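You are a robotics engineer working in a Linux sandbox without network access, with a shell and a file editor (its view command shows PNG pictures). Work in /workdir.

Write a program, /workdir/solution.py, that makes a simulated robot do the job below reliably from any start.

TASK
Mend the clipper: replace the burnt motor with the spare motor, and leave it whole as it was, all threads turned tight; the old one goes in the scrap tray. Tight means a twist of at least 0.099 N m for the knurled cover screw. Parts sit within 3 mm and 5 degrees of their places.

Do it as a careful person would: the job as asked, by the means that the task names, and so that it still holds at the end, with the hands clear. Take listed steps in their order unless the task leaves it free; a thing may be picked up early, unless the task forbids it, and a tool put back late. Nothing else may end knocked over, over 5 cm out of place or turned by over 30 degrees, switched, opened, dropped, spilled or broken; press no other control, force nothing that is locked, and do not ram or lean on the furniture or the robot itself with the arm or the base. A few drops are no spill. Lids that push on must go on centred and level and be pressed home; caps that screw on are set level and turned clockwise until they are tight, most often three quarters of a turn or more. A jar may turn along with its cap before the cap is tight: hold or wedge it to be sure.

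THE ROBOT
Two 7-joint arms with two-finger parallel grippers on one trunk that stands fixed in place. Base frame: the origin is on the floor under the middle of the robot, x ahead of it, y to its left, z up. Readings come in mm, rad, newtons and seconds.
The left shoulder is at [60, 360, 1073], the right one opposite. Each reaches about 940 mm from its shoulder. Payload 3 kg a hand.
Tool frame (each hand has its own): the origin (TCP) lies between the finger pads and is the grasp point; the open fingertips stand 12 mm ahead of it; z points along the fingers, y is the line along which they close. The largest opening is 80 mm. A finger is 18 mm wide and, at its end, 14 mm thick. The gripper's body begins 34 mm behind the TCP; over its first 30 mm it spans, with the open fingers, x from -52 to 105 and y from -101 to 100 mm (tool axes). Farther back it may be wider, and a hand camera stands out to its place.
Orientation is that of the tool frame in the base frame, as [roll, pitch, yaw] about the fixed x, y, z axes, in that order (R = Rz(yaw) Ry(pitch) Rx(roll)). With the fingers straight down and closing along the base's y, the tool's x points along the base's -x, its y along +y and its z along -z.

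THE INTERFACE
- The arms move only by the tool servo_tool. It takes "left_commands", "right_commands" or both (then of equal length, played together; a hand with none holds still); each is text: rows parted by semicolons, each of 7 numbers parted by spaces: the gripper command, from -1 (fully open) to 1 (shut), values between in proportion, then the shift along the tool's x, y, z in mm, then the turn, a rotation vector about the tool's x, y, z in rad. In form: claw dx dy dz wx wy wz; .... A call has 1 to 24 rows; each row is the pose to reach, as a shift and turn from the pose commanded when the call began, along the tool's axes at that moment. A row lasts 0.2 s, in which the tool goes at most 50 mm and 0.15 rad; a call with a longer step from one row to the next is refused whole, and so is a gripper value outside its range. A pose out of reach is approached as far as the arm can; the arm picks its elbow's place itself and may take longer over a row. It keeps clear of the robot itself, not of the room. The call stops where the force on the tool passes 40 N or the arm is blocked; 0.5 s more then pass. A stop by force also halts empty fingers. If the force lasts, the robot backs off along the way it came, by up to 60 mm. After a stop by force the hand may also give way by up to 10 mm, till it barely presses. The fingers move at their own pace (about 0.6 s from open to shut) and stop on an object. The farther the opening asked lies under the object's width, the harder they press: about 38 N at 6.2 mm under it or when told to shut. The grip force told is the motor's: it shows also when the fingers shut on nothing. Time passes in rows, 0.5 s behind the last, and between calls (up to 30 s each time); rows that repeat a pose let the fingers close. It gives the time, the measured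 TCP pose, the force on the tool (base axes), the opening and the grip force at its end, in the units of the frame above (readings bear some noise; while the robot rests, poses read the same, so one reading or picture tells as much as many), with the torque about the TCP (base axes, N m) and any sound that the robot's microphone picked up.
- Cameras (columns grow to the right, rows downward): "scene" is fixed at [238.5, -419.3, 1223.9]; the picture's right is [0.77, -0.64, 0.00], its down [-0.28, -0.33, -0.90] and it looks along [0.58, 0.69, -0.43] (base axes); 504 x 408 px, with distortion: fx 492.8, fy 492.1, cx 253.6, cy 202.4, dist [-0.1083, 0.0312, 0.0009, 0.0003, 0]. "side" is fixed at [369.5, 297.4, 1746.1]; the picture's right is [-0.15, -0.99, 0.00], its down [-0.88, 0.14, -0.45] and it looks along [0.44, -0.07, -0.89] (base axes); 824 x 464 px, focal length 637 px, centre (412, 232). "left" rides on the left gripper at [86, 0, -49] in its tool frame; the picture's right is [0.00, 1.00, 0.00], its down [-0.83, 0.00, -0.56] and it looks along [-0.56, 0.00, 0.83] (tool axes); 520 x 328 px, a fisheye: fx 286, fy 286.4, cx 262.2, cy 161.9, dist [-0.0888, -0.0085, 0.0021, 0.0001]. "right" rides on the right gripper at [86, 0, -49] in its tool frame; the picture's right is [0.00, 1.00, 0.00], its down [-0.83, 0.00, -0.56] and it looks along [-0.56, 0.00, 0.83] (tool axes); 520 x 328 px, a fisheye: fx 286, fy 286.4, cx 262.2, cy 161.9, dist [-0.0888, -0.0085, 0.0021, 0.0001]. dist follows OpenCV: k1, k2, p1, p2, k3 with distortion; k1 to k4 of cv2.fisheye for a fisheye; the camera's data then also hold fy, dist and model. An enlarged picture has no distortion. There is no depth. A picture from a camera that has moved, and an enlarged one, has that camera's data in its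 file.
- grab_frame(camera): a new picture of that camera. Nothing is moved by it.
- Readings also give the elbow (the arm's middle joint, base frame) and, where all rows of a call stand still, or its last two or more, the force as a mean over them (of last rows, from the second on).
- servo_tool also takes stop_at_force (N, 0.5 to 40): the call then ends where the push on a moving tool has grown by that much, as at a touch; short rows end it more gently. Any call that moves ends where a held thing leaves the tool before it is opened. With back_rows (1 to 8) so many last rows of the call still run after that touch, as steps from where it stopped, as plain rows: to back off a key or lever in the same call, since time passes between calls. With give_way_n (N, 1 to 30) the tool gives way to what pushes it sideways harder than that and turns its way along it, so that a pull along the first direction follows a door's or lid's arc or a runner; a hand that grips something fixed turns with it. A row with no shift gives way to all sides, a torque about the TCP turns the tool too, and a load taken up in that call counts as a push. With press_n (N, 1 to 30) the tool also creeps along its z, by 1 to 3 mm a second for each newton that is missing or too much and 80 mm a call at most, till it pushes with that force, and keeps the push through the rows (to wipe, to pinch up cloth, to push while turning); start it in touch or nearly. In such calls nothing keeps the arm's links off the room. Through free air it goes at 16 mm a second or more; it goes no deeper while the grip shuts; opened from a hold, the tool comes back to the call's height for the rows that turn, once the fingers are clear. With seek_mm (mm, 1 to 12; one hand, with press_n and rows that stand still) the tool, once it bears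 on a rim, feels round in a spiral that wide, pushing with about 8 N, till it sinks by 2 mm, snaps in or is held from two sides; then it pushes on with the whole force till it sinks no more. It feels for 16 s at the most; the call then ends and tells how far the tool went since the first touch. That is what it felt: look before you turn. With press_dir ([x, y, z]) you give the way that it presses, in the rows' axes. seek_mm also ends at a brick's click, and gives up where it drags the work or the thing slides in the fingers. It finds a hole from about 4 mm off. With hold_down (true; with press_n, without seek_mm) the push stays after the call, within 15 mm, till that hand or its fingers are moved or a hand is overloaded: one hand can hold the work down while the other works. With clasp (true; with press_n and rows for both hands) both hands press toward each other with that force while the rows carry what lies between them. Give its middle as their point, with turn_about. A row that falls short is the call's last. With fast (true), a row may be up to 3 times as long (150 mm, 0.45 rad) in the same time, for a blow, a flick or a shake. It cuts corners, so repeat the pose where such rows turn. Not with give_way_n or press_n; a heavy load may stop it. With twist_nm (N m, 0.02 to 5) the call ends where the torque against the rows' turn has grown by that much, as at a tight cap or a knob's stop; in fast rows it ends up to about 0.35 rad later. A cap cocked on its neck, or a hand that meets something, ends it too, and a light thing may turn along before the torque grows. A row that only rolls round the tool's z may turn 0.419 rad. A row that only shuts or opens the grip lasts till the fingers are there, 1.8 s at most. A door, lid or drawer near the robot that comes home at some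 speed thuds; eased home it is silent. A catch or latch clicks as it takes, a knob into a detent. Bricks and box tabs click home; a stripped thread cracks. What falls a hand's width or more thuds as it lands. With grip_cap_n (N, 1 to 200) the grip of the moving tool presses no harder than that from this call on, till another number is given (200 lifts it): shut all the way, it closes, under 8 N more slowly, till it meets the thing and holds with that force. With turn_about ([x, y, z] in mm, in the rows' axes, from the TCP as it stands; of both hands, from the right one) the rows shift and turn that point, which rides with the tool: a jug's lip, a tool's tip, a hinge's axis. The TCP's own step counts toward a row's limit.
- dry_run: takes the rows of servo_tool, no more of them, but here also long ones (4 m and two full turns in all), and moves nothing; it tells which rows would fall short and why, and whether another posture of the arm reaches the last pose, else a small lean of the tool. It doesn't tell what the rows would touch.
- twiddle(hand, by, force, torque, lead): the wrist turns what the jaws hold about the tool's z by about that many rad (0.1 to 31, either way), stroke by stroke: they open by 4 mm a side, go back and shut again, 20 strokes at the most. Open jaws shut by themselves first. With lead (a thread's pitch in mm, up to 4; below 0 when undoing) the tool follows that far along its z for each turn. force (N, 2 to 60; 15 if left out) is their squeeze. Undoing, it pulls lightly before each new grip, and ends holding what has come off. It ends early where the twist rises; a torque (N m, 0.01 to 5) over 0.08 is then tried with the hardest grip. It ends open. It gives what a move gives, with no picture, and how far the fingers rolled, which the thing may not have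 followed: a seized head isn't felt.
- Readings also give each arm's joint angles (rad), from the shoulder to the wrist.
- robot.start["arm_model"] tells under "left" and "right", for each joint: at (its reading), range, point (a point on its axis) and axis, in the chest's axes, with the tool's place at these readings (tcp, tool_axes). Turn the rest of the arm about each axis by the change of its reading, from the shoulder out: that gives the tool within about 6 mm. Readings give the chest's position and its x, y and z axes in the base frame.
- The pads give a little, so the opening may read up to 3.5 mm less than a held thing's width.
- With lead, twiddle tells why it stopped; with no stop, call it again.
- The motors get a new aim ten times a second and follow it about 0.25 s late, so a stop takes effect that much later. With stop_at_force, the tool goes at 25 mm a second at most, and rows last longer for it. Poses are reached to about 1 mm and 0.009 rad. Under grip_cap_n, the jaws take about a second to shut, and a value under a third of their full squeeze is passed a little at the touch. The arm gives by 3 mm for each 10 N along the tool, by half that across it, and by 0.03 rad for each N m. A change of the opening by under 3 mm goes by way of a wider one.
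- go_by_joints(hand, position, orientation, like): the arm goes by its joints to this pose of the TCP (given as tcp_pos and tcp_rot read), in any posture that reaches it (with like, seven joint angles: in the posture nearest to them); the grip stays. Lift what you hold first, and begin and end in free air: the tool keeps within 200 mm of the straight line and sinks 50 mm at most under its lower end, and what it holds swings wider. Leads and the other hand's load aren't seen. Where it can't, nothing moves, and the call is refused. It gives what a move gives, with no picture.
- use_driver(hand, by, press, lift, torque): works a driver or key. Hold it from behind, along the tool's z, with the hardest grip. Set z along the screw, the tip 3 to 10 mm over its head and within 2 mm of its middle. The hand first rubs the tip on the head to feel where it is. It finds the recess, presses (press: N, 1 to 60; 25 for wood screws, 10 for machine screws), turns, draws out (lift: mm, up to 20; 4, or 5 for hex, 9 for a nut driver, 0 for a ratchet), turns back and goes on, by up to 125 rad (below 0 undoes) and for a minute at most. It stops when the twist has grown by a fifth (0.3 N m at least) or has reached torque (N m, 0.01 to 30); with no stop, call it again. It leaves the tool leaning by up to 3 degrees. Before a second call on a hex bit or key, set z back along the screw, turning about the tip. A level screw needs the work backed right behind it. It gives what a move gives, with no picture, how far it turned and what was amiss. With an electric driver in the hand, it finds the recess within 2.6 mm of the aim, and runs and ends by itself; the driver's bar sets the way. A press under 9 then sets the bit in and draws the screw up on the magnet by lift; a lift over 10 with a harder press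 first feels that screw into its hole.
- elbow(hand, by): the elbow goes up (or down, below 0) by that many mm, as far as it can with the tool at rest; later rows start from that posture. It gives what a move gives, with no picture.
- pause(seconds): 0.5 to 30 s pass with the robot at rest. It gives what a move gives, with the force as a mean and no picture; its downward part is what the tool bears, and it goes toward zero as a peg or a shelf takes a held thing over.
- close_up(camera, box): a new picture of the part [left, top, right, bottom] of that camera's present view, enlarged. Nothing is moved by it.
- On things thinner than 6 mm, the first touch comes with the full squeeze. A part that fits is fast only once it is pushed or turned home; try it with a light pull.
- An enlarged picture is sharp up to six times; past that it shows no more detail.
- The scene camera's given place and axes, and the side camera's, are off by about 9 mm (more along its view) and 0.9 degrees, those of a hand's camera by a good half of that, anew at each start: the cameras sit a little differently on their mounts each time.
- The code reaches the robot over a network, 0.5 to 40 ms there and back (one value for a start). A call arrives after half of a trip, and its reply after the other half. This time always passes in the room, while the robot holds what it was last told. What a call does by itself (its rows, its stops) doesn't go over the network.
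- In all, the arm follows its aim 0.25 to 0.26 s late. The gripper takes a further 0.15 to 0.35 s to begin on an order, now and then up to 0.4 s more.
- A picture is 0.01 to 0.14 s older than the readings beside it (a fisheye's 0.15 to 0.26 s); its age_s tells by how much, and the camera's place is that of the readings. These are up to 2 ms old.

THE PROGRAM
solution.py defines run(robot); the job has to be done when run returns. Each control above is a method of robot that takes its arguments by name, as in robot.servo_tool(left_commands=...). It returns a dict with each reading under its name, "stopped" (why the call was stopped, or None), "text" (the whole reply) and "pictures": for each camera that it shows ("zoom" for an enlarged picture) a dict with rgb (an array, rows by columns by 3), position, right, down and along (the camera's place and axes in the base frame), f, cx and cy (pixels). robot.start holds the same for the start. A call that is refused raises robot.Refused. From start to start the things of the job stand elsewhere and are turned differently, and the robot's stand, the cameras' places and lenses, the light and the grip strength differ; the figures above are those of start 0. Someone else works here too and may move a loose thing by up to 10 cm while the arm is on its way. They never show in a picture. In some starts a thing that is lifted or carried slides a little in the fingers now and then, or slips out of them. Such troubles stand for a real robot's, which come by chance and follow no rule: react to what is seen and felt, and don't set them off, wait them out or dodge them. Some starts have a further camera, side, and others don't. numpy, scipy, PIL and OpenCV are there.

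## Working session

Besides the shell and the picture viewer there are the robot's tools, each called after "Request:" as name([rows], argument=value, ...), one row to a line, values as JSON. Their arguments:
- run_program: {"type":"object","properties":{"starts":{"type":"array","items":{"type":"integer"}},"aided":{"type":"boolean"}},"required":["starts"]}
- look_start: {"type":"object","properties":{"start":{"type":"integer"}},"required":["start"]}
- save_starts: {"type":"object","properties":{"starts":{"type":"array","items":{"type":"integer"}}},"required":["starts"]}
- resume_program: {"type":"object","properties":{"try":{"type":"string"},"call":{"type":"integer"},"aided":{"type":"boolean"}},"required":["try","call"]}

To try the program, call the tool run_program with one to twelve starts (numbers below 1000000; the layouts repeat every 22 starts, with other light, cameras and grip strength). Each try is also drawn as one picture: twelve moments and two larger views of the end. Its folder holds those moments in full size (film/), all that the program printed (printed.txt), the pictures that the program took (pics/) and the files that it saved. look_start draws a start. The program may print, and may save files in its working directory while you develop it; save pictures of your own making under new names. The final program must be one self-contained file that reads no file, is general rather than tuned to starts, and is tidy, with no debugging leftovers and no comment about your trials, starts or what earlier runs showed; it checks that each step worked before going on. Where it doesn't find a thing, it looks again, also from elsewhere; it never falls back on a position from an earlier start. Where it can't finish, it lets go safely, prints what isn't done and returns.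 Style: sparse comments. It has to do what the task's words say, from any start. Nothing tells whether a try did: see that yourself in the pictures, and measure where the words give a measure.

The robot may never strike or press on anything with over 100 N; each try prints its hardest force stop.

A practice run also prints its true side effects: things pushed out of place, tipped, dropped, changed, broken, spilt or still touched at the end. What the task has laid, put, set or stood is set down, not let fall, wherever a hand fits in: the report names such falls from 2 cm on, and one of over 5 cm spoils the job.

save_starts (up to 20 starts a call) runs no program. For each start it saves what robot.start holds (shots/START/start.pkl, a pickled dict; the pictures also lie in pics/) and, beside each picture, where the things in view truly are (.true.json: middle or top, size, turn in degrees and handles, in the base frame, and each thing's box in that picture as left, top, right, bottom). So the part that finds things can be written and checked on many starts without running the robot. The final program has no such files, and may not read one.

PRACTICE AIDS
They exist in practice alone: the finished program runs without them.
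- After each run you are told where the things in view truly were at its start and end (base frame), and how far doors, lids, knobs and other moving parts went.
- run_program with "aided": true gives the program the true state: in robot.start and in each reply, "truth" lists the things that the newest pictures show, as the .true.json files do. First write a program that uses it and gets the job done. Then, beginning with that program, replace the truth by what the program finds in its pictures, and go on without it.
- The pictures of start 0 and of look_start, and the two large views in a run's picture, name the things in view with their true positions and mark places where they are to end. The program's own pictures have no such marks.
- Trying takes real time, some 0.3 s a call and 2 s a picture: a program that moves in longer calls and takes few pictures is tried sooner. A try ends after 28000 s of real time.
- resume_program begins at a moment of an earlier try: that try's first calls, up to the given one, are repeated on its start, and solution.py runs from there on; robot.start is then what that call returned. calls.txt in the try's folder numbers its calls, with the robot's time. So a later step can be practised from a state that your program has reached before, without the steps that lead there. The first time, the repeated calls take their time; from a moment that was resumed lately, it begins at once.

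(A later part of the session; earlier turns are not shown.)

```bash
cd /workdir && cat src/2_vis.py src/3_parts.py
```

```text
# Shapes

def turned(profile, n=24):
    """Points of a body of revolution about z; the profile lists (radius, z)."""
    a = np.arange(n) * 2 * np.pi / n
    return np.vstack([np.c_[r * np.cos(a), r * np.sin(a), np.full(n, z)] for r, z in profile])


def rounded(hx, hy, r, levels, n=6):
    """Points of a box with round upright corners; levels lists (inset, z)."""
    pts = []
    for k, (sx, sy) in enumerate(((1, 1), (-1, 1), (-1, -1), (1, -1))):
        for a in (k + np.arange(n + 1) / n) * np.pi / 2:
            pts += [(sx * (hx - r) + (r - d) * np.cos(a), sy * (hy - r) + (r - d) * np.sin(a), z) for d, z in levels]
    return np.array(pts)


class Solid:
    """A convex piece with points along its edges. With weight 0 it only hides other pieces."""

    def __init__(self, pts, colour=None, weight=1.0, step=1.5):
        hull = ConvexHull(pts)
        self.pts, self.colour = pts[hull.vertices], colour
        self.lo, self.hi = pts.min(0), pts.max(0)
        self.inner = (self.lo + self.hi) / 2 + grid(*[(-0.25, 0, 0.25)] * 3) * (self.hi - self.lo)
        self.planes = np.unique(hull.equations.round(5), axis=0)
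        rows = []
        for i, (tri, near) in enumerate(zip(hull.simplices, hull.neighbors)):
            for k, j in enumerate(near):
                n1, n2 = hull.equations[i, :3], hull.equations[j, :3]
                if i < j and n1 @ n2 < 0.99999 and weight:
                    a, b = pts[np.delete(tri, k)]
                    size = norm(b - a)
                    n = max(1, round(size / step))
                    rows += [[*(a + (b - a) * (m + 0.5) / n), *((b - a) / size), *n1, *n2, weight * size / n / step]
                             for m in range(n)]
        self.edges = np.array(rows).reshape(-1, 13)

    def hides(self, pts, eye):
        normals, offsets = self.planes[:, :3], self.planes[:, 3:]
        d0 = normals @ pts.T + offsets
        slope = normals @ eye[:, None] + offsets - d0 + 1e-9
        t, entering = -d0 / slope, slope < 0
        depth = np.where(entering, 1, t).min(0, initial=1) - np.where(entering, t, 0).max(0, initial=0)
        return depth * norm(eye - pts, axis=1) > 0.4


def unhidden(pts, eye, others):
    seen = np.ones(len(pts), bool)
    for solids, pose in others:
        ends = (np.vstack([pts, eye]) - pose[:3, 3]) @ pose[:3, :3]
        lo, hi = ends.min(0), ends.max(0)
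        for solid in solids:
            if (lo < solid.hi).all() and (hi > solid.lo).all():
                seen &= ~solid.hides(ends[:-1], ends[-1])
    return seen


def visible_edges(solids, T, eye, others):
    """Points, tangents and weights of the outline and creases seen from eye, in the model's frame."""
    e = moved(inv(T), eye)
    out = []
    for s in solids:
        E = s.edges
        f1, f2 = (((e - E[:, :3]) * E[:, k:k + 3]).sum(1) > 0 for k in (6, 9))
        crease = f1 & f2 & ((E[:, 6:9] * E[:, 9:12]).sum(1) < 0.8)
        E = np.c_[E[:, :6], E[:, 12] * np.where(crease, 0.4, 1)][(f1 != f2) | crease]
        out.append(E[unhidden(E[:, :3], e, [([o for o in solids if o is not s], np.eye(4))])])
    E = np.vstack(out)
    E = E[unhidden(moved(T, E[:, :3]), eye, others)]
    return E[:, :3], E[:, 3:6], E[:, 6]


# Pictures

@functools.lru_cache
def correction(*mount):
    return frame(mount[:3], rot(np.array(mount[3:]) / 100))


def camera_pose(pic):
    return frame(pic['position'], np.array([pic['right'], pic['down'], pic['along']], float).T)


class View:
    """A picture with its camera. A camera's views share mount, which corrects its given place,
    and mat_hue, from which colours are reckoned."""

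    def __init__(self, pic, mount, mat_hue=(0, 0), hidden_by=()):
        self.pic, self.mount, self.mat_hue, self.hidden_by = pic, mount, mat_hue, list(hidden_by)
        self.rgb = np.asarray(pic['rgb'])
        self.given = camera_pose(pic)
        self.log = np.log(self.rgb.astype(np.float32) + 12)
        self.hue = cv2.GaussianBlur(self.log[..., ::2] - self.log[..., 1:2], (0, 0), 1)
        self.cache = {}

    @property
    def T(self):
        return self.given @ correction(*self.mount)

    @property
    def eye(self):
        return self.T[:3, 3]

    def project(self, pts):
        return project(self.pic, self.T, pts)

    def inside(self, uv, margin=2):
        h, w = self.rgb.shape[:2]
        return ((uv > margin) & (uv < [w - 1 - margin, h - 1 - margin])).all(-1)

    def scale(self, p):
        return self.pic['f'] / norm(p - self.eye)

    def likeness(self, colour):
        if colour not in self.cache:
            off = norm(self.hue - self.mat_hue - colour[:2], axis=2) / colour[2]
            self.cache[colour] = np.exp(-0.5 * off ** 2).astype(np.float32)
        return self.cache[colour]

    def tint(self, solids, T, others=(), shifts=np.zeros((1, 3))):
        """A factor up to 1 for how well the colours agree with the model, at each shift."""
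        total, area = np.zeros(len(shifts)), 1e-9
        for solid in solids:
            pts = moved(T, solid.inner)
            pts = pts[unhidden(pts, self.eye, [*others, *self.hidden_by]) & self.inside(self.project(pts))]
            if solid.colour and len(pts):
                size = np.prod(np.sort(solid.hi - solid.lo)[1:])
                total += size * sample(self.likeness(solid.colour), self.project(pts + shifts[:, None])).mean(1)
                area += size
        return 0.35 + 0.65 * np.minimum(total / area / 0.5, 1)

    def texture(self, patch):
        """How much fine print shows on a grid of points."""
        grey = sample(self.log.mean(2), self.project(patch))
        return np.percentile(abs(cv2.GaussianBlur(grey, (0, 0), 0.8) - cv2.GaussianBlur(grey, (0, 0), 3.5)), 65)

    def slopes(self, blur):
        if blur not in self.cache:
            im = cv2.GaussianBlur(self.log, (0, 0), blur)
            grey = im.mean(2, keepdims=True)
            im = np.dstack([grey, 1.5 * (im[..., :1] - im[..., 2:]), 1.5 * (im[..., 1:2] - grey)])
            self.cache[blur] = [cv2.Sobel(im, cv2.CV_32F, *d, ksize=3, scale=blur * 2.5 / 8) for d in ((1, 0), (0, 1))]
        return self.cache[blur]

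    def strength(self, uv, normal, blur=1.3):
        """How plainly an edge with that normal shows at each pixel, 0 to 1."""
        gx, gy = (sample(g, uv) for g in self.slopes(blur))
        nx, ny = normal[..., :1], normal[..., 1:]
        across, along = ((gx * nx + gy * ny) ** 2).sum(-1), ((gy * nx - gx * ny) ** 2).sum(-1)
        e = np.sqrt(np.maximum(across - 2 * along, 0))
        return e / (e + 0.15)

    def contour(self, solids, T, others=()):
        P, t, w = visible_edges(solids, T, self.eye, [*others, *self.hidden_by])
        uv = self.project(moved(T, P))
        d = self.project(moved(T, P + t)) - uv
        size = norm(d, axis=1) + 1e-9
        keep = self.inside(uv, 4)
        w = w * np.minimum(size / self.scale(T[:3, 3]), 1)
        return P[keep], uv[keep], (np.c_[-d[:, 1], d[:, 0]] / size[:, None])[keep], w[keep]

    def agreement(self, solids, T, others, shifts, step):
        """How well edges and colours bear out the model at each of the shifts, which lie step apart."""
        P, _, normal, w = self.contour(solids, T, others)
        if len(P) < 8:
            return np.zeros(len(shifts))
        k = slice(None, None, len(P) // 150 + 1)
        blur = max(1.3, round(1.2 * step * self.scale(T[:3, 3])) / 2)
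        e = self.strength(self.project(moved(T, P[k]) + shifts[:, None]), normal[None, k], blur)
        return e @ w[k] / w[k].sum() * self.tint(solids, T, others, shifts)


def project(pic, T, pts):
    P = (np.asarray(pts, float) - T[:3, 3]) @ T[:3, :3]
    x = P[..., :2] / np.maximum(P[..., 2:], 1e-3)
    if pic.get('model') == 'fisheye':
        r = np.maximum(norm(x, axis=-1, keepdims=True), 1e-9)
        t = np.arctan(r)
        x = x * t * np.polyval([*pic['dist'][3::-1], 1], t * t) / r
    return x * [pic['f'], pic.get('fy', pic['f'])] + [pic['cx'] - 0.5, pic['cy'] - 0.5]


def sample(image, uv):
    return cv2.remap(image, np.ascontiguousarray(uv, np.float32), None, cv2.INTER_LINEAR)


def search(views, solids, poses, span, step, others=(), slides=(X, Y)):
    """Slides each pose along some axes. Returns (score, best pose) for each, the best first."""
    shifts, found = grid(*[np.arange(-span, span + step / 2, step)] * len(slides)) @ np.array(slides), []
    for T in poses:
        score = np.mean([view.agreement(solids, T, others, shifts, step) for view in views], axis=0)
        found.append((score.max(), shifted(T, shifts[score.argmax()])))
    return sorted(found, key=lambda f: -f[0])


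def match(views, solids, poses, span, step, others=(), slides=(X, Y), turns=(Z,), keep=3, about=(0, 0, 0)):
    """The best (score, pose) of a model that may slide along some axes and turn about others."""
    best, n = (0.0, poses[0]), len(slides)
    for _, T in search(views, solids, poses, span, step, others, slides)[:keep]:
        def pose(x, T=T):
            return nudged(T, [*(x[:n] @ np.array(slides)), *(x[n:] @ np.reshape(turns, (-1, 3)))], about)

        x, score = fit(lambda x: [(view, solids, pose(x), others) for view in views], [4] * n + [6] * len(turns),
                       (0.7 * step, 1, 0.6, 0.35, 0.25))
        score *= np.mean([view.tint(solids, pose(x), others) for view in views])
        if score > best[0]:
            best = (score, pose(x))
    return best


def fit(items, prior, reach=(2.0, 1.2, 0.7, 0.4, 0.25)):
    """Pulls model edges onto picture edges. items(x) lists (view, solids, pose, others) for parameters x,
    whose spreads prior gives. Returns x and the share of the edges that the pictures bear out."""
    n = len(prior)
    x, stiff, score = np.zeros(n), 1 / np.square(np.asarray(prior, float)), 0.0
    for sigma in reach:
        found = []
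        for view, solids, T, others in items(x):
            P, uv, normal, w = view.contour(solids, T, others)
            px = view.scale(T[:3, 3])
            s = np.linspace(-3, 3, 37) * max(sigma * px, 1.5)
            e = np.zeros((0, len(s)))
            if len(P):
                e = view.strength(uv[:, None] + normal[:, None] * s[:, None], normal[:, None])
            found.append((P, uv, normal / px, w, np.broadcast_to(s / px, e.shape), e))

        def offsets(x):
            return np.concatenate([((v.project(moved(T, P)) - uv) * normal).sum(1)
                                   for (v, _, T, _), (P, uv, normal, *_) in zip(items(x), found)])

        w, s, e = (np.concatenate([f[k] for f in found]) for k in (3, 4, 5))
        if len(w) < 8:
            return x, 0.0
        J = np.array([offsets(x + d * 0.05) for d in np.eye(n)]).T / 0.05
        before, after = np.roll(e, 1, 1), np.roll(e, -1, 1)
        peak = (e >= before) & (e > after)
        peak[:, [0, -1]] = False
        between = 0.5 * (before - after) / np.minimum(before + after - 2 * e, -1e-6)
        s = s + (s[:, 1:2] - s[:, :1]) * np.clip(between, -0.5, 0.5)
        dx = np.zeros(n)
        for _ in range(6):
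            like = peak * e ** 2 * np.exp(-0.5 * ((s - (J @ dx)[:, None]) / sigma) ** 2)
            total = like.sum(1) + 1e-9
            trust = w * total / (total + 0.1) / max(sigma, 0.5) ** 2
            dx = np.linalg.solve(J.T @ (J * trust[:, None]) + np.diag(stiff),
                                 J.T @ (trust * (like * s).sum(1) / total) - stiff * x)
        x = x + dx
        support = peak * np.minimum(e / 0.45, 1) * np.exp(-0.5 * ((s - (J @ dx)[:, None]) / 0.45) ** 2)
        score = float(w @ support.max(1) / w.sum())
    items(x)
    return x, score


# The things of the job. Each has x toward the comb and its origin under its middle.

# Colours: log(red / green) and log(blue / green) against those of the mat, and their spread.
MAT, STEEL, CREAM, BROWN = (0.0, 0.0, 0.07), (0.16, -0.14, 0.08), (0.24, -0.26, 0.13), (0.38, -0.3, 0.16)
BLUE, RED, BRASS, YELLOW = (-0.15, 0.26, 0.13), (0.88, -0.07, 0.33), (0.45, -0.85, 0.4), (0.39, -1.3, 0.45)


@dataclass
class Grip:
    """A way to take a part from above or, with a face, from any side."""
    axis: np.ndarray  # along which the fingers close
    point: tuple
    width: float
    play: float = 15  # how much wider the fingers open
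    lift: float = 2  # how much higher they may take it
    roll: float = 0  # how far they may lean sideways, in degrees
    cost: float = 0
    face: tuple = None  # half the size of what the pads can bear on


class Part:
    """rests: its other ways to lie. turn: the least turn about z after which it looks the same."""

    def __init__(self, name, solids, grips=(), rests=(), turn=2 * np.pi):
        self.name, self.solids, self.grips, self.turn = name, solids, grips, turn
        self.rests = [np.eye(3)] + [rot(np.array(r) * DEG) for r in rests]
        self.pts = np.vstack([s.pts for s in solids])
        self.lo, self.hi = self.pts.min(0), self.pts.max(0)
        self.middle, self.size = (self.lo + self.hi) / 2, max(self.hi - self.lo)
        self.boxes = [(s.lo, s.hi) for s in solids]
        self.skin = np.vstack([grid(*[np.linspace(a, b, int((b - a) / 9) + 2) for a, b in zip(*box)])
                               for box in self.boxes])

    def resting(self, R, x, y, floor):
        """The pose with orientation R and the middle over (x, y), lying on the height floor."""
        T = shifted(frame(R=R), (x, y, 0) - R @ self.middle)
        return shifted(T, Z * (floor - moved(T, self.pts)[:, 2].min()))


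def block(x, y, z, colour=None, **options):
    return Solid(grid(x, y, z), colour, **options)


def ring(r, z, x=0.0, weight=1.0):
    return Solid(turned([(r, z - 0.02), (r, z + 0.02)]) + X * x, weight=weight, step=1)


def motor(can, cap):
    arc = np.linspace(-1, 1, 7) * np.arcsin(10 / 13.5)
    section = [(s * 13.5 * np.cos(a), 10 + 13.5 * np.sin(a)) for s in (1, -1) for a in arc]
    rods = [turned([(r, a), (r, b)], 12)[:, [2, 0, 1]] + Z * 10 for r, a, b in ((1, 19, 29), (3.9, 29, 37))]
    return [Solid(np.array([(x, *p) for x in (-14, 19) for p in section]), can),
            Solid(np.array([(x, *p) for x in (-19, -14) for p in section]), cap),
            Solid(rods[0], weight=0.5), Solid(rods[1], BRASS)]


def cover_solids(at=(0, 0, 0)):
    shoulder = [(11 * (1 - np.cos(a)), 13.3 + 14.6 * np.sin(a)) for a in np.linspace(0, np.pi / 2, 7)]
    return [Solid(rounded(85, 22.8, 12.4, [(0, 0), *shoulder]) + at, RED, step=4),
            Solid(grid((30.1, 51.7), (-5.72, 5.72), (27.7, 29.25)) + at)]


def screw_head(at=(0, 0, 0)):
    return Solid(turned([(7.85, 11.1), (7.85, 20.1), (7.05, 20.9)]) + at, BRASS, step=1)


MOTOR_GRIPS = [Grip(Y, (0, 0, 15), 27, lift=4, roll=14), Grip(Y, (0, 0, 21), 27, play=10, roll=14, cost=10),
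               Grip(X, (9, 0, 15), 56, lift=4, cost=24), Grip(Y, (0, 0, 10), 27, play=10, roll=40, face=(12, 0, 2)),
               Grip(X, (9, 0, 10), 56, play=10, face=(0, 3, 3)), Grip(Z, (0, 0, 10), 23, play=8, roll=30, face=(12, 8, 0)),
               *[Grip(Y, (x, 0, 10), 27, play=5, cost=40, face=(3, 0, 2)) for x in (-15, 0, 15)]]
MOTOR_RESTS = [(90, 0, 0), (-90, 0, 0), (0, -90, 0)]
LABEL = grid(np.arange(-9, 14, 0.3), np.arange(-6, 6, 0.3), [20]).reshape(-1, 40, 3)
OVERTURNED = frame(Z * 20, rot(X * np.pi))
BOX_RESTS = [(0, 90, 0), (90, 0, 0), (180, 0, 0)]

SCREW = Part('screw', [screw_head(), Solid(turned([(2, 0.5), (2, 11)], 12), step=1)],
             [Grip(Y, (0, 0, 24.5), 16, lift=0), Grip(Y, (0, 0, 24.5), 16, play=5, lift=0, cost=30),
              *[Grip(rot(Z * yaw * DEG) @ Y, (0, 0, 15.8), 16, play=10, face=(0, 0, 4.5)) for yaw in range(0, 180, 30)],
              Grip(Z, (0, 0, 10.7), 20, play=10, cost=10, face=(1.4, 1.4, 0))],
             [(0, 90, 0), (180, 0, 0)], turn=0)
COVER = Part('cover', cover_solids(),
             [*[Grip(Y, (x, 0, 17), 46, cost=abs(x) / 4) for x in (0, 20, 40)],
              Grip(Y, (0, 0, 8), 46, roll=15, face=(12, 0, 8)), Grip(Z, (0, 0, 14), 28, roll=15, face=(12, 12, 0))],
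             [(90, 0, 0), (-90, 0, 0)])
CLAMP = Part('clamp', [block((-6.6, 6.6), (-17.3, 17.3), (20.8, 23.5), BLUE),
                       block((-6.6, 6.6), (-5.9, 5.9), (23.5, 31.7), BLUE),
                       *[block((-6.6, 6.6), (s * 14.4, s * 17.3), (0, 20.8), BLUE) for s in (1, -1)]],
             [Grip(Y, (0, 0, 24.5), 35), *[Grip(Y, (x, 0, 24.5), 35, cost=12) for x in (-5, 5)],
              Grip(X, (0, 0, 31), 13.2, cost=20),
              Grip(Y, (0, 0, 13), 35, play=10, face=(6, 0, 10)), Grip(X, (0, 0, 25), 13.2, play=10, face=(0, 9, 5)),
              Grip(Y, (0, 0, 27.7), 11.8, play=8, cost=10, face=(6, 0, 4))], BOX_RESTS, turn=np.pi)
YOKE = Part('yoke', [block((-6, 6), (-13, 13), (15, 24), CREAM),
                     *[block((-6, 6), (s * 4.5, s * 13), (0, 15), CREAM) for s in (1, -1)]],
            [Grip(Y, (0, 0, 22.5), 26), Grip(Y, (0, 0, 13), 26, play=10, face=(6, 0, 11)),
             Grip(X, (0, 0, 14), 12, play=10, face=(0, 12, 10)), Grip(Z, (0, 0, 12), 24, play=10, face=(6, 8, 0))],
            BOX_RESTS, turn=np.pi)
BURNT = Part('burnt motor', motor(BROWN, None), MOTOR_GRIPS, MOTOR_RESTS)
SPARE = Part('spare motor', motor(STEEL, STEEL), MOTOR_GRIPS, MOTOR_RESTS)
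STAND = Part('screw stand', [Solid(turned([(14, 0), (14, 4)]), STEEL), Solid(turned([(8, 4), (8, 16)]), STEEL),
                             ring(3.9, 16.05)], turn=0)
TRAY = Part('scrap tray', [Solid(rounded(55, 45, 8, [(2, 0), (0, 22)]), YELLOW, step=3)], turn=np.pi)
TRAY.boxes = [(np.array(a), np.array(b)) for a, b in (
    ((-55, -45, 0), (55, 45, 4)), ((-55, -45, 0), (-49, 45, 22)), ((49, -45, 0), (55, 45, 22)),
    ((-55, -45, 0), (55, -39, 22)), ((-55, 39, 0), (55, 45, 22)))]

# The clipper's origin is on the mat, under the middle of the motor's can.
SEATS = {BURNT: (0, 0, 12), SPARE: (0, 0, 12), CLAMP: (0, 0, 12), YOKE: (33, 0, 12),
         COVER: (-15, 0, 21), SCREW: (-29, 0, 38)}
INNER = SPARE, YOKE, CLAMP
JIG = block((-114.3, 111.7), (-33.2, 33.2), (0, 6.5), step=4)
CLOSED = [screw_head(SEATS[SCREW]), *cover_solids(SEATS[COVER])]
BODY = Part('clipper', [Solid(turned([(4.95, 33.5), (4.95, 43.3)]) - X * 29, BRASS, step=1), ring(3.2, 43.35, -29),
                        Solid(rounded(85.2, 22.7, 11, [(4, 9), (0, 16), (0, 20.7)]) - X * 15, weight=0.6, step=3)])
BODY.boxes = [(np.array(a), np.array(b)) for a, b in (
    ((-115, -33, 0), (112, 33, 6.5)), ((-81, -30, 0), (-64, 30, 15)), ((42, -30, 0), (60, 30, 15)),
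    ((-109, -10, 0), (-101, 10, 15)), ((-101, -23, 0), (102, 23, 20.5)), ((-101, -20, 0), (-38, 20, 28)),
    ((48, -23, 0), (102, 23, 27)), ((-34, -5, 0), (-24, 5, 44)))]
PITCH, THREAD = 0.7, 4.3
CARD_LEAN, CARD_HEIGHT = 27 * DEG, 300
```

```bash
cd /workdir && cat src/5_bench.py
```

```text
# What is known of the bench

CELL, VOXEL = 2.5, 3.0
FAINT, LIKELY, SURE = 0.38, 0.5, 0.68  # scores of a model in pictures
XS, YS = np.arange(350, 1100, CELL), np.arange(-620, 780, CELL)
PLAN = grid(XS, YS, [0]).reshape(len(XS), len(YS), 3)


def from_above(view, image, z):
    """An image of this view, laid onto the plan at the height z."""
    return sample(image, view.project(PLAN + Z * z))


def patches(mask, least):
    n, labels, stats, _ = cv2.connectedComponentsWithStats(mask.astype(np.uint8))
    order = np.argsort(-stats[:, cv2.CC_STAT_AREA])
    return [labels == i for i in order if i and stats[i, cv2.CC_STAT_AREA] * CELL ** 2 > least]


def cells(pts):
    i = np.round((pts[..., :2] - PLAN[0, 0, :2]) / CELL).astype(int)
    return tuple(np.moveaxis(np.clip(i, 0, np.array(PLAN.shape[:2]) - 1), -1, 0))


def learn_mat_hue(view):
    hue = view.hue[view.log.mean(2) > np.percentile(view.log, 25)]
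    blueness = hue[:, 1] - hue[:, 0]
    view.mat_hue[:] = np.median(hue[blueness > np.percentile(blueness, 80)], axis=0)


def spot_clipper(view):
    """The best (score, pose) of the closed clipper among the red patches, at any likely bench height."""
    level, found = 780, [(0.0, None)]
    for patch in patches(from_above(view, view.likeness(RED), level) > 0.4, 3000)[:6]:
        pts = PLAN[patch] + Z * level
        along = np.linalg.svd(pts - pts.mean(0), full_matrices=False)[2][0]
        ray, yaw = pts.mean(0) - view.eye, np.arctan2(along[1], along[0])
        poses = [flat(*(view.eye + ray * (z + 35 - view.eye[2]) / ray[2] - Z * 35), yaw + back + turn) @ frame(X * 15)
                 for z in range(620, 870, 15) for back in (0, np.pi) for turn in (-0.06, 0, 0.06)]
        found += search([view], [*CLOSED, JIG], poses, 12, 3)[:1]
    return max(found, key=lambda f: f[0])


def calibrate(views, T, play):
    """Fits the camera's mount to its views of the closed clipper, whose x, y, z and yaw have that much play.
    Returns (score, pose)."""
    mount, marks = views[0].mount, np.array([(-29, 0, 59), (36.7, 0, 50), (15, 0, 50)])
    spread = np.array([4, 4, 4, 0.7, 0.7, 0.7, *play])
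    sights = []
    for view in views:
        _, B = match([view], [*CLOSED, JIG], [T], 14, 1.25, keep=1)
        sights.append(view.project(moved(B, marks)))

    def pose(x):
        mount[:] = x[:6]
        return nudged(T, [*x[6:9], 0, 0, x[9]])

    def misfit(x):
        pts = moved(pose(x), marks)
        return np.concatenate([(v.project(pts) - uv).ravel() / v.scale(pts[0]) / 0.5
                               for v, uv in zip(views, sights)] + [x / spread])

    first = least_squares(misfit, np.r_[mount, np.zeros(4)], loss='soft_l1', f_scale=2).x

    def items(x):
        B = pose(first + x)
        return [(v, CLOSED[::2], B, [(CLOSED[1:2], B)]) for v in views]

    x, score = fit(items, spread, (1, 0.6, 0.4, 0.25, 0.25))
    return score, pose(first + x)


def lattice(lo, hi):
    return np.stack(np.meshgrid(*map(np.arange, lo, hi, [VOXEL] * 3), indexing='ij'), -1)


def coloured(views, colour, space):
    """How well all views show a colour at each point of a lattice."""
    like = [0.1 + sample(view.likeness(colour), view.project(space.reshape(len(space), -1, 3))) for view in views]
    return (np.prod(like, 0) ** (1 / len(views))).reshape(space.shape[:3])


def tumbled(views, part, p, others):
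    """The best (score, pose) of a part that may lie at any angle near p. Colours narrow the choice, edges settle it."""
    space, turn = lattice(p - 24 - part.size / 2, p + 24 + part.size / 2), 20 * DEG
    strides = np.array(space.strides[:3]) // space.strides[2]
    pieces = [(s.inner - part.middle, coloured(views, s.colour, space)) for s in part.solids if s.colour]
    core = uniform_filter(pieces[0][1], 5) * (abs(space - p) < 24).all(3)
    spots, rough = np.argsort(-core, axis=None)[:2000], []
    for lean in np.arange(0, 3.2 if part.size < 50 else 1.5, turn):
        for yaw, spin in grid(np.linspace(0, 2 * np.pi, int(17 * np.sin(lean)) + 1, endpoint=False),
                              np.arange(0, max(part.turn, 0.1), turn)):
            R = rot(Z * yaw) @ rot(Y * lean) @ rot(Z * spin)
            score = np.prod([like.take(spots[:, None] + np.round(pts @ R.T / VOXEL).astype(int) @ strides, mode='clip').mean(1)
                             for pts, like in pieces], 0)
            rough.append((score.max(), frame(space.reshape(-1, 3)[spots[score.argmax()]], R) @ frame(-part.middle)))
    rough.sort(key=lambda f: -f[0])
    best = search(views, part.solids, [T for _, T in rough[:250]], 6, 3, others, (X, Y, Z))[:15]
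    poses = [nudged(T, [0, 0, 0, *w], part.middle) for _, T in best for w in grid(*[(-6, 0, 6)] * 3)]
    return match(views, part.solids, poses, 2, 2, others, (X, Y, Z), (X, Y, Z), 8, part.middle)


def label_up(views, T):
    """A motor's pose, turned over if need be: its two flats look alike but for the label on the top."""
    votes = 0
    for view, (sign, pose) in itertools.product(views, ((1, T), (-1, T @ OVERTURNED))):
        patch = moved(pose, LABEL)
        ray = view.eye - patch.mean((0, 1))
        facing = max(pose[:3, 2] @ ray / norm(ray) - 0.3, 0)
        votes += sign * facing * np.log(np.clip(view.texture(patch) / 0.025, 1 / 3, 3))
    return T if votes >= 0 else T @ OVERTURNED


def scorched(views, T):
    """Whether the can of the motor at T is brown rather than bright."""
    pts = moved(T, BURNT.solids[0].inner)[None]
    return np.mean([sample(v.likeness(BROWN) - v.likeness(STEEL), v.project(pts)) for v in views]) > 0.2


def distance(pts, boxes):
    return np.min([np.maximum(lo - pts, pts - hi).max(-1).min(-1) for lo, hi in boxes], axis=0)


class Bench:
    def __init__(self):
        self.z, self.poses, self.card, self.mat, self.wall = None, {}, [], None, np.inf

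    def chart(self, views):
        """Maps the free mat, the wall behind it and the instruction card."""
        self.mat = np.zeros(PLAN.shape[:2], bool)
        for view in views:
            self.mat |= from_above(view, view.likeness(MAT), self.z) > 0.4
        self.mat = cv2.morphologyEx(self.mat.astype(np.uint8), cv2.MORPH_CLOSE, np.ones((3, 3))) > 0
        self.mat = np.any(patches(self.mat, 20000), axis=0)
        self.wall = np.percentile(XS[::-1][self.mat[::-1].argmax(0)][self.mat.any(0)], 80) + 5
        self.card, view = [], views[0]
        covered = self.in_sight(view) & (from_above(view, view.likeness(MAT) + view.likeness(YELLOW), self.z) < 0.4)
        card = sum(patches(cv2.morphologyEx(covered.astype(np.uint8), cv2.MORPH_OPEN, np.ones((15, 15))), 4000),
                   np.zeros(self.mat.shape)) > 0
        first = card.argmax(0)
        on_mat = card.any(0) & self.mat[first - 6, np.arange(len(YS))]
        if on_mat.sum() > 40:
            x, y = XS[first[on_mat]], YS[on_mat]
            slope = max(np.arange(-0.4, 0.4, 0.005), key=lambda k: (abs(x - k * y - np.median(x - k * y)) < 2).sum())
            T = flat(np.median(x - slope * y) - CELL, 0, self.z, -np.arctan(slope)) @ frame(R=rot(Y * CARD_LEAN))
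            eye, pts = moved(inv(T), view.eye), moved(inv(T), PLAN[card] + Z * self.z)
            pts = pts[pts[:, 0] < 80]
            # Its ends show either as the edges of its face or as those of its foot.
            spans = pts[:, 1], eye[1] + (pts[:, 1] - eye[1]) * eye[0] / (eye[0] - pts[:, 0])
            lo, hi = max(map(np.min, spans)) - CELL, min(map(np.max, spans)) + CELL
            self.card = [([(np.array([0, lo, -100]), np.array([300, hi, CARD_HEIGHT]))], T)]

    def things(self, skip):
        return [(part.boxes, T) for part, T in self.poses.items() if part not in skip] + self.card

    def clearance(self, pts, skip=()):
        """How far a set of points, or each of several sets, stays from the mat and all things."""
        gaps = [distance(moved(inv(T), pts), boxes) for boxes, T in self.things(skip)]
        return np.min([pts[..., 2].min(-1) - self.z, *gaps], axis=0)

    def to_wall(self, poses, pts):
        return self.wall - max(moved(T, pts)[:, 0].max() for T in poses)

    def room(self, skip):
        """For each cell of the plan, the distance to the nearest thing or the mat's edge."""
        free = self.mat.astype(np.uint8)
        for part, T in self.poses.items():
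            if part is not skip:
                corners = moved(T, np.vstack([grid(*zip(*box)) for box in part.boxes]))
                cv2.fillConvexPoly(free, cv2.convexHull(np.column_stack(cells(corners)[::-1]).astype(np.int32)), 0)
        return cv2.distanceTransform(free, cv2.DIST_L2, 5) * CELL

    def around(self, part, p):
        """The things that may hide this part at p."""
        return [(other.solids[:1] if other is BODY else other.solids, T) for other, T in self.poses.items()
                if other not in (part, TRAY) and norm(p - T[:3, 3]) < 60 + (other.size + part.size) / 2]

    def in_tray(self, p):
        return TRAY in self.poses and (abs(moved(inv(self.poses[TRAY]), p)) < (46, 36, 26)).all()

    def recheck(self, views, part, span=24):
        """Looks for a part near its known pose and notes where it is."""
        T = self.poses[part]
        turns = [nudged(T, [0, 0, 0, 0, 0, a], part.middle) for a in ((0,) if part.turn == 0 or span < 8 else (-6, 0, 6))]
        score, T = match(views, part.solids, turns, span, 1 if span < 8 else 2, self.around(part, T[:3, 3]), keep=2,
                         about=part.middle)
        if score > FAINT:
            self.poses[part] = T
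        return score > FAINT

    def refit_clipper(self, views):
        """Notes how the open clipper lies in its jig. The parts that sit in it go along."""
        was = self.poses[BODY]
        others = self.around(BODY, was[:3, 3])
        first = match(views[:1], BODY.solids, [was], 6, 1, others)[1]

        def pose(x):
            return nudged(first, [*x[:3], 0, 0, x[3]])

        x, score = fit(lambda x: [(v, BODY.solids, pose(x), others) for v in views], (3, 3, 1, 3), (1.5, 1, 0.6, 0.35, 0.25))
        if score > 0.45:
            change = pose(x * (1, 1, 0, 1)) @ inv(was)
            self.poses.update({part: change @ T for part, T in self.poses.items() if self.fitted(part)})
        return score > 0.45

    def fitted(self, part):
        """Whether the part lies in the clipper or on it."""
        return (abs(moved(inv(self.poses[BODY]) @ self.poses[part], part.middle)[:2]) < (110, 30)).all()

    def seated(self, part):
        gaps = [gap(T, self.poses[part]) for T in self.homes(part)]
        return any(off < 2.8 and (turn < 4 * DEG or not part.turn) for off, turn in gaps)

    def any_way(self, part, p):
        """The poses in which a part may lie flat at p."""
        floor = self.z + 4 * self.in_tray(p)
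        return [part.resting(rot(Z * yaw) @ R, *p[:2], floor) for i, R in enumerate(part.rests)
                for yaw in np.arange(0, max(2 * np.pi if i else part.turn, 0.1), min(9 / part.size, 0.18))]

    def homes(self, part):
        """The poses in which a part sits in the clipper or in its stand."""
        seats = [self.poses[BODY] @ frame(SEATS[part])] if part in SEATS else []
        return seats + [shifted(seats[0], Z * THREAD), shifted(self.poses[STAND], Z * 6)] if part is SCREW else seats

    def possible(self, part, T):
        """Whether a part at T would be clear of the mat and of other things, roughly."""
        return self.clearance(moved(T, [part.middle])) > -5 and moved(T, part.pts)[:, 2].min() > self.z - 3

    def identify(self, views, part, p, any_angle):
        """The best (score, pose) of a part near p, lying flat or in its seat or, if asked, at any angle."""
        others = self.around(part, p)
        guesses = self.any_way(part, p) + [T for T in self.homes(part) if norm(moved(T, part.middle) - p) < 30]
        score, T = match(views, part.solids, guesses, 20, 2, others, keep=5, about=part.middle)
        score *= self.possible(part, T)
        if score < SURE and any_angle:
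            other, odd = tumbled(views, part, p, others)
            score, T = (other, odd) if self.possible(part, odd) and other > score + 0.04 else (score, T)
        if part in (BURNT, SPARE) and scorched(views, T) != (part is BURNT):
            return 0.0, T
        return score, label_up(views, T) if part is SPARE else T

    def coloured_spots(self, views, part, p, reach):
        """The few free points near p round which all views show the part's colour."""
        space, found, sizes = lattice(p - reach, p + reach), [], np.sort(part.hi - part.lo)
        like = uniform_filter(coloured(views, part.solids[0].colour, space), int(sizes[1] / VOXEL / 1.3))
        like *= self.clearance(space[..., None, :]) > sizes[0] / 4
        while like.max() > 0.25 and len(found) < 3:
            found.append(space.reshape(-1, 3)[like.argmax()])
            like[norm(space - found[-1], axis=3) < 30] = 0
        return found

    def in_sight(self, view):
        """The cells of the plan in which this view shows bare mat or tray, as far as is known."""
        table = np.zeros(self.mat.shape, np.uint8)
        cv2.fillConvexPoly(table, np.int32(cv2.boxPoints(cv2.minAreaRect(cv2.findNonZero(np.uint8(self.mat))))), 1)
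        seen = (cv2.erode(table, np.ones((9, 9))) > 0) & view.inside(view.project(PLAN + Z * self.z))
        things = [([block(*zip(lo, hi), weight=0) for lo, hi in boxes], T) for boxes, T in self.things([TRAY])]
        seen[seen] = unhidden(PLAN[seen] + Z * self.z, view.eye, things + view.hidden_by)
        return cv2.erode(seen.astype(np.uint8), np.ones((3, 3))) > 0

    def candidates(self, view, part, least):
        """Places that show this part's colour and shape at least that plainly, the likeliest first."""
        like = from_above(view, view.likeness(part.solids[0].colour), self.z) * self.in_sight(view)
        blur = 0.4 * np.sqrt(np.prod(part.hi[:2] - part.lo[:2])) / CELL
        (xx, xy), (_, yy) = map(np.gradient, np.gradient(cv2.GaussianBlur(like, (0, 0), blur)))
        peak = -((xx + yy) / 2 + np.hypot((xx - yy) / 2, xy)) * blur ** 2
        found = []
        while len(found) < 3 and peak.max() > least:
            p, strength = PLAN.reshape(-1, 3)[peak.argmax()], peak.max()
            for _ in range(3):
                near = norm(PLAN - p, axis=2) < part.size / 2 + 10
                p = np.average(PLAN[near], 0, like[near] + 1e-6)
            peak[near] = peak.flat[peak.argmax()] = 0
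            ray = view.eye - p - Z * self.z
            p = p + Z * self.z + ray / ray[2] * part.middle[2]
            poses = [part.resting(rot(Z * yaw), *p[:2], self.z) for yaw in np.arange(0, max(part.turn, 0.1), 0.26)]
            found.append((strength * search([view], part.solids, poses, 12, 3)[0][0], p))
        return [p for _, p in sorted(found, key=lambda f: -f[0])]
```

```bash
cd /workdir && sed -n 1,380p src/6_job.py
```

```text
# The job

PARKED = {'left': tool((450, 420, 1060), 0), 'right': tool((450, -420, 1060), 0)}
OVERVIEWS = [tool((x, y, 1080), yaw * DEG) for x, y, yaw in ((520, 250, 0), (520, -80, 0), (480, 80, 35), (480, 80, -35))]
HOVER, LIFTED_CLIPPER, TIGHT, AWKWARD = 55, 1.2, 0.14, 40
FINGERTIP = 12.3
MOTOR_GAP = 2  # the fingers meet the clipper's rim with the motor this far above its seat
TRIALS = [(0, 0), (1.2, 0), (-1.2, 0), (0, 1.2), (0, -1.2), (2.4, 0), (-2.4, 0), (0, 0)]


def from_the_top(part, grip):
    yaws = np.arange(0, 360, 180 if part.turn else 30) + 90 * grip.axis[0]
    rolls, lifts = np.unique(np.linspace(-grip.roll, grip.roll, 5)), np.unique(np.linspace(0, grip.lift, 3))
    for yaw, pitch, roll, lift in grid(yaws, range(-40, 60, 10), rolls, lifts):
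        lean = nudged(np.eye(4), [0, 0, 0, 50 * roll * DEG, 0, 0], part.middle)
        yield abs(pitch) / 2 + abs(roll) + 2 * lift, lean @ tool(grip.point + Z * lift, yaw * DEG, pitch * DEG)


def from_any_side(part, grip):
    face = grid(*[np.linspace(-h, h, 7) if h else [0] for h in grip.face])
    rolls = np.unique(np.linspace(-grip.roll, grip.roll, 5))
    for y, angle, roll in itertools.product((grip.axis, -grip.axis), range(0, 360, 10), rolls):
        z = rot(y * angle * DEG) @ (X if y[2] else Z)
        R = rot(X * roll * DEG) @ np.array([np.cross(y, z), y, z]).T
        for back, aside in grid(range(0, 19, 3), (-5, 0, 5)):
            cover = (abs(face @ R + (aside, 0, back)) < (8.5, 20, 11)).all(1).mean()
            if cover > 0.2:
                yield (60 - 35 * cover + abs(roll) / 4 + abs(aside) + back / 2,
                       frame(grip.point - R @ (aside, 0, back), R))


@functools.cache
def grasps(part):
    """(cost, the tool's pose in the part's frame, grip), the plainest first."""
    found = [(grip.cost + cost, grasp, grip) for grip in part.grips
             for cost, grasp in (from_any_side if grip.face else from_the_top)(part, grip)
             if distance(moved(grasp, HAND_POINTS), part.boxes) > 5
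             and (part is not CLAMP or distance(moved(grasp, finger_points(grip.width + 3)), part.boxes) > 1)]
    return sorted(found, key=lambda f: f[0])


class Job:
    def __init__(self, robot):
        self.robot, self.bench = robot, Bench()
        self.left, self.right = self.arms = Arm(robot, 'left'), Arm(robot, 'right')
        self.spoilt, self.knocks = [], 0  # spoilt: tool poses at which something went wrong

    # Getting about

    def margin(self, arm, poses, floor=0):
        """The hand's least distance from all things and from a level floor mm over the mat."""
        if self.bench.z is None:
            return np.inf
        pts = arm.points()
        pts = np.array([moved(T, pts) for T in poses])
        return min(self.bench.clearance(pts).min(), pts[..., 2].min() - self.bench.z - floor)

    def park(self, arm):
        if gap(arm.pose, PARKED[arm.side])[0] > 20:
            self.cross(arm, PARKED[arm.side])

    def travel(self, arm, goal):
        self.park(self.right if arm is self.left else self.left)
        self.cross(arm, goal)

    def cross(self, arm, goal):
        """Goes up, over and down, as low and as straight as keeps the hand and its load clear of everything."""
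        start = arm.aim = arm.pose
        back = max(15 - self.bench.to_wall(arm.line(start, goal, 12), arm.points()), 0)
        for height in np.arange(min(start[2, 3], goal[2, 3]), 1150, 5):
            A, B = (shifted(T, Z * max(height - T[2, 3], 0)) for T in (start, goal))
            way = [A, A, shifted(A, -X * back), shifted(B, -X * back), B, B] if back else [A, A, B, B]
            if self.margin(arm, arm.path(way, 12), 20) > 14:
                break
        why = arm.follow([*way, goal], 22 if arm.part else 45)
        self.check_hold(arm)
        if why:
            self.spoilt += [goal] * 3
            self.knocks += 1
            raise (Stuck if self.knocks > 3 else Setback)(f'the {arm.side} arm was stopped on its way: {why}')

    def failures(self, T):
        return sum(off < 25 and turn < 0.25 for off, turn in (gap(T, S) for S in self.spoilt))

    def look(self, arm, p, half, distance, yaw=0, pitch=0):
        """A picture of p from about the given side, leaning as much as reach demands."""
        axis = np.cross(p - SHOULDER[arm.side], Z)
        for lean, more in grid(range(0, 56, 7), (0, 40, 80)):
            T = frame(p, rot(axis / norm(axis) * lean * DEG)) @ aimed_at(0 * Z, yaw * DEG, pitch * DEG, distance + more)
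            if (arm.reaches(T) and arm.spare_reach(T) > 10 and not self.failures(T)
                    and min(self.margin(arm, [T]), self.bench.to_wall([T], arm.points())) > 18):
                self.travel(arm, T)
                return arm.photo(p, half) if half else arm.photo()

    def look_round(self, p, half, distance):
        """Yields pictures of p from one side after another."""
        sides = (0, 0), (-90, 15), (-150, 0), (70, 10)
        return filter(None, (self.look(self.left, p, half, distance, *side) for side in sides))

    # Finding things

    def overview(self, T):
        self.travel(self.left, T)
        return self.left.photo()

    def survey(self):
        bench, views, best = self.bench, [], (0.0, None)
        for T in OVERVIEWS:
            views.append(self.overview(T))
            if len(views) == 1:
                learn_mat_hue(views[0])
            best = max(best, spot_clipper(views[-1]), key=lambda f: f[0])
            if len(views) > 1 and best[0] > 0.45:
                break
        if best[0] < 0.3:
            raise Stuck('the clipper was not found')
        self.place_clipper(best[1], views)
        close = []
        for side in ((250, 0, 0), (140, 60, 0), (170, 0, -20), (140, -90, 22), (210, -90, -10), (160, -160, 0)):
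            self.place_clipper(self.learn_camera(self.left, side, close, (30, 30, 30, 30))[1], views)
        level = shifted(bench.poses[BODY], Z * (self.feel_mat() - bench.z))
        score, body = calibrate(close, level, (30, 30, 0.05, 30))
        if score < 0.4:
            raise Stuck('the left camera does not show the clipper well enough')
        self.place_clipper(body, views)
        for part in (STAND, SPARE, TRAY):
            self.hunt(part, views)
        close = []
        for side in ((300, 60, -12), (260, 0, -12), (280, 110, -5), (170, 50, 0)):
            score, _ = self.learn_camera(self.right, side, close, (0.1, 0.1, 0.1, 0.1))
        if score < 0.4:
            raise Stuck('the right camera does not show the clipper well enough')

    def place_clipper(self, T, views):
        self.bench.z = T[2, 3]
        self.bench.poses.update({BODY: T, **{part: T @ frame(SEATS[part]) for part in (COVER, SCREW)}})
        self.bench.chart(views)

    def learn_camera(self, arm, side, views, play):
        """Adds a picture of the closed clipper to the views and calibrates the hand's camera on them."""
        body = self.bench.poses[BODY]
        view = self.look(arm, moved(body, (-2, 0, 52)), 55, *side)
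        if view:
            views.append(view)
            if not arm.mat_hue.any():
                learn_mat_hue(arm.photo())
        return calibrate(views, body, play) if views else (0.0, body)

    def feel_mat(self):
        """The mat's height by the touch of the fingertips."""
        bench, arm = self.bench, self.left
        far = norm(PLAN - bench.poses[BODY][:3, 3] * (1, 1, 0) - (-90, 150, 0), axis=2)
        spot = PLAN.reshape(-1, 3)[np.argmax(np.minimum(bench.room(None), 60) - far / 10)] + Z * (bench.z + FINGERTIP)
        arm.opening = 26
        self.travel(arm, tool(spot + Z * HOVER, heading(bench.poses[BODY])))
        T = tool(spot + Z * 9, heading(bench.poses[BODY]))
        arm.lower(T, 4, 4) or arm.settle(T, 0.5)
        touched = arm.lower(shifted(T, -Z * 18), 3, 1)
        height = arm.pose[2, 3] - FINGERTIP
        arm.rise(HOVER)
        if not touched or abs(height - bench.z) > 6:
            raise Setback('the mat is not felt where it was seen')
        return height

    def examine(self, part, p):
        """Looks closely for a part near p, and once more round a doubtful find. Notes where it is."""
        bench, best = self.bench, (0.0, None)
        for _ in range(2):
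            sides = self.look_round(p, part.size / 2 + 25, 130 + part.size)
            views = list(itertools.islice(sides, 2))
            score, T = bench.identify(views, part, p, False) if views else best
            if views and part.grips and score < SURE:
                spots = bench.coloured_spots(views, part, p, 30)
                score, T = bench.identify(views + list(sides), part, spots[0], True) if spots else best
            best = max(best, (score, T), key=lambda f: f[0])
            if not FAINT < score < SURE or norm(moved(T, part.middle) - p) < 12:
                break
            p = moved(T, part.middle)
        if best[0] > LIKELY:
            bench.poses[part] = best[1]
        return best[0] > LIKELY

    def hunt(self, part, views=()):
        """Finds a part whose place is not known: on the mat, in the tray, on the clipper or in its stand."""
        bench, tried = self.bench, []
        last = bench.poses.pop(part, None)

        def near(p):
            tried.append(p)
            return sum(norm(p - q) < 20 for q in tried) < 3 and self.examine(part, p)

        def on_bench(view, least=0.015):
            return view and any(map(near, bench.candidates(view, part, least)[:2]))

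        def where_it_was():
            p = moved(last, part.middle)
            return (bench.clearance(moved(last, part.skin)) < 3 and near(p)
                    or on_bench(self.look(self.left, np.r_[p[:2], bench.z], None, 260), 0.025))

        def at_work():
            if any(near(moved(T, part.middle)) for T in bench.homes(part)):
                return True
            body = bench.poses[BODY]
            p, reach = moved(body, (0, 0, 32)), abs(body[:3, :3]) @ (125, 60, 25)
            wide = list(itertools.islice(self.look_round(p, 115, 220), 3))
            return wide and any(map(near, bench.coloured_spots(wide, part, p, reach)))

        if not (any(map(on_bench, views)) or last is not None and (where_it_was() or part.grips and at_work())
                or any(on_bench(self.overview(T)) for T in OVERVIEWS)):
            raise Stuck(f'the {part.name} was not found')
        if last is not None and part.turn == np.pi:
            T = bench.poses[part]
            bench.poses[part] = min(T, T @ frame(R=rot(Z * np.pi)), key=lambda T: gap(T, last)[1])

    def confirm(self, part):
        """Sees whether a part still lies where it did, and finds it again if not."""
        was = self.bench.poses[part]
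        view = self.look(self.left, moved(was, part.middle), part.size / 2 + 30, 130 + part.size)
        if not (view and self.bench.recheck([view], part) and gap(was, self.bench.poses[part])[0] < 8):
            self.hunt(part)

    def inspect(self):
        """Looks at the open clipper from its side and from its end."""
        for sides in (((0, 5), (-90, 10)), ((40, 0), (-60, -10))):
            p = moved(self.bench.poses[BODY], (-15, 0, 25))
            views = [view for side in sides if (view := self.look(self.left, p, 90, 175, *side))]
            if views and self.bench.refit_clipper(views):
                return views
        raise Stuck('the open clipper is not seen where it was')

    # Places: lists of (cost, pose), the best first

    def seat(self, part):
        T = self.bench.poses[BODY] @ frame(SEATS[part])
        return self.alike(part, shifted(T, Z * {SCREW: THREAD, SPARE: MOTOR_GAP}.get(part, 0)))

    def stand(self, part):
        return self.alike(part, shifted(self.bench.poses[STAND], Z * 6))

    @staticmethod
    def alike(part, T):
        return [(0, T @ frame(R=rot(Z * yaw * DEG))) for yaw in range(0, 360, 360 if part.turn else 15)]

    def tray(self, part):
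        found, tray = [], self.bench.poses[TRAY]
        for extra, R in ((0, np.eye(3)), (25, self.where(part)[:3, :3])):
            for x, y, yaw in grid((-14, 0, 14), (-10, 0, 10), range(0, 360, 15)):
                T = part.resting(rot(Z * yaw * DEG) @ R, x, y, 4)
                if (abs(moved(T, part.pts)[:, :2]) < (44, 34)).all():
                    found.append((extra + np.hypot(x, y) / 2, tray @ T))
        return sorted(found, key=lambda f: f[0])

    def on_mat(self, part, near, arm, ways):
        """Free places round the point near, from which that arm can take the part again."""
        bench, found = self.bench, []
        room = bench.room(part)
        spots = PLAN[::6, ::6][room[::6, ::6] > 30]
        far = norm((spots - near)[:, :2], axis=1) / 15
        far += np.maximum(norm((spots - SHOULDER[arm.side])[:, :2], axis=1) - 760, 0)
        for (extra, R), turn in itertools.product(ways, range(-150, 181, 30)):
            T = part.resting(rot(Z * (heading(bench.poses[BODY]) + turn * DEG)) @ R, 0, 0, bench.z)
            free = room[cells(spots[:, None] + moved(T, part.skin))].min(1)
            cost = far + np.maximum(42 - free, 0) / 2 + np.where(free > 22, 0, np.inf)
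            # A part that lies on its side is easiest to right with its top toward the robot.
            cost += extra + (20 * T[0, 2] if extra else abs(turn) / 15)
            found += [(cost[i], shifted(T, spots[i])) for i in np.argsort(cost)[:3 if extra else 20]]
        return sorted((f for f in found if f[0] < np.inf), key=lambda f: f[0])

    def mat(self, part):
        return self.on_mat(part, self.bench.poses[BODY][:3, 3] + (-90, 210, 0), self.left, [(0, np.eye(3))])

    def between(self, part):
        """Places where a part can wait for another grasp or the other hand, as nearly upright as may be."""
        poses, R = self.bench.poses, self.where(part)[:3, :3]
        taker = self.right if part is BURNT and poses[TRAY][1, 3] < 0 else self.left
        length = np.eye(3)[np.argmax((part.hi - part.lo)[:2])]
        axes = [np.cross(R[2], Z) / np.sin(tilt(R))] if abs(R[2, 2]) < 0.9 else [length, -length]
        least = np.pi / 2 * (part is SCREW)
        leans = np.arange(least, max(tilt(R) - 0.2, least + 0.1), 0.2)
        ways = [(100 * lean, rot(axis * lean)) for lean in leans for axis in axes] + [(400, R)]
        return self.on_mat(part, poses[BODY][:3, 3] * (1, 0, 0) - (100, 0, 0), taker, ways)

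    # Planning

    @property
    def holder(self):
        return next((arm for arm in self.arms if arm.part), None)

    def where(self, part):
        return self.holder.pose @ inv(self.holder.grasp) if self.holder else self.bench.poses[part]

    def effort(self, arm, part, T, grip):
        """How awkward the tool pose T is for taking or leaving the part."""
        if T[2, 2] > -0.45 or moved(T, finger_points(grip.width))[:, 2].min() < self.bench.z + 1.8:
            return np.inf
        way = T, shifted(T, Z * 40), T @ frame(-Z * HOVER)
        if not all(map(arm.reaches, way)):
            return np.inf
        fingers = self.bench.clearance(moved(T, finger_points(grip.width + grip.play)), [part])
        hand = min(self.bench.clearance(moved(T, HAND_POINTS), [part]), self.bench.to_wall(way, HAND_POINTS))
        if fingers < 0 or hand < 0:
            return np.inf
        return (3 * max(10 - hand, 0) + max(15 - arm.spare_reach(T), 0) + 2 * abs(arm.split(T)[2])
                + 20 * (1 + T[2, 2]) + 15 * self.failures(T))

    def plan(self, part, goals, arms):
        """The cheapest (arm, grasp, grip, goal) that takes the part to one of the goals, and its cost."""
        best, least, holder = None, np.inf, self.holder
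        ups = np.array([goal[2] for _, goal in goals]).reshape(-1, 4)
        for arm in arms:
            options = [(0, arm.grasp, arm.grip)] if arm is holder else [] if holder else grasps(part)
            for cost, grasp, grip in options:
                cost += 10 * (arm is self.right)
                if cost < least and not holder:
                    cost += self.effort(arm, part, self.bench.poses[part] @ grasp, grip)
                if cost >= least:
                    continue
                hand = moved(grasp, np.vstack([HAND_POINTS, finger_points(grip.width)]))
                above_mat = (ups[:, :3] @ hand.T).min(1) + ups[:, 3] > self.bench.z + 1.8
                for i in np.flatnonzero(above_mat & (ups @ grasp[:, 2] < -0.45)):
                    extra, goal = goals[i]
                    if cost + extra >= least:
                        break
                    total = cost + extra + self.effort(arm, part, goal @ grasp, grip)
                    if total < least:
                        best, least = (arm, grasp, grip, goal), total
        return best, least

    def next_carry(self, part, place, detour):
        """The place to go to next, and the plan for it. detour is what a stop on the mat is reckoned to cost."""
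        free = [self.left] if not self.holder and self.bench.fitted(part) else self.arms
        plan, cost = self.plan(part, place(part), free if place == self.tray else [self.left])
        if cost > 2 * detour:
            other, first = self.plan(part, self.between(part), free)
            if first + detour < cost:
                return self.between, other
        if not plan:
            if self.holder or not self.shove(part):
                raise Stuck(f'no way to carry the {part.name} was found')
            self.hunt(part)
            raise Setback('it had to be pushed clear')
        return place, plan

    def shoves(self, arm, part):
        """Yields (merit, first tool pose, last tool pose) of straight pushes with the shut fingers."""
        bench, T = self.bench, self.bench.poses[part]
        skin, middle, room = moved(T, part.skin), moved(T, part.middle), bench.room(part)
        hand = np.vstack([HAND_POINTS, finger_points(0)])
        least = min(bench.clearance(skin + Z * 2, [part]), 1) - 1
        for way, turn, pitch, height in grid(range(0, 360, 15), range(0, 360, 90), (0, -20, 20), (3, 8)):
            yaw = heading(bench.poses[BODY]) + way * DEG
            d, first = rot(Z * yaw) @ X, tool(0 * Z, yaw + turn * DEG, pitch * DEG)
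            tips = moved(first, finger_points(0))
            reach = (tips[tips[:, 2] < tips[:, 2].min() + np.ptp(skin[:, 2])] @ d).max()
            first[:3, 3] = middle + d * (((skin - middle) @ d).min() - reach - 4)
            first[2, 3] = skin[:, 2].min() + height - tips[:, 2].min()
            for length in range(0, 200, 10):
                last, there = shifted(first, d * length), skin + d * max(length - 4, 0)
                if not (arm.reaches(last) and arm.reaches(shifted(last, Z * 40)) and bench.to_wall([last], hand) > 0
                        and bench.clearance(moved(last, hand), [part]) > 1 and bench.clearance(there + Z * 2, [part]) > least):
                    break
                gain = min(room[cells(there)].min(), 45) - room[cells(skin)].min()
                if gain > 5:
                    yield gain - length / 10 - abs(pitch) / 5 - height / 3 - 10 * self.failures(first), first, last

    def shove(self, part):
        """Pushes a part that cannot be taken where it lies toward the open mat, if there is a way."""
        for arm in self.arms:
            _, first, last = max(self.shoves(arm, part), key=lambda f: f[0], default=(0, None, None))
            if first is not None:
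                self.spoilt.append(first)
                arm.opening = 0
                self.travel(arm, shifted(first, Z * 30))
                arm.settle(shifted(first, Z * 30))
                if not arm.lower(first, 3, 2):
                    self.bench.poses[part] = shifted(self.bench.poses[part], (last - first)[:3, 3])
                    arm.lower(last, 4, 4)
                arm.rise(40)
                arm.opening = 60
                return True
```

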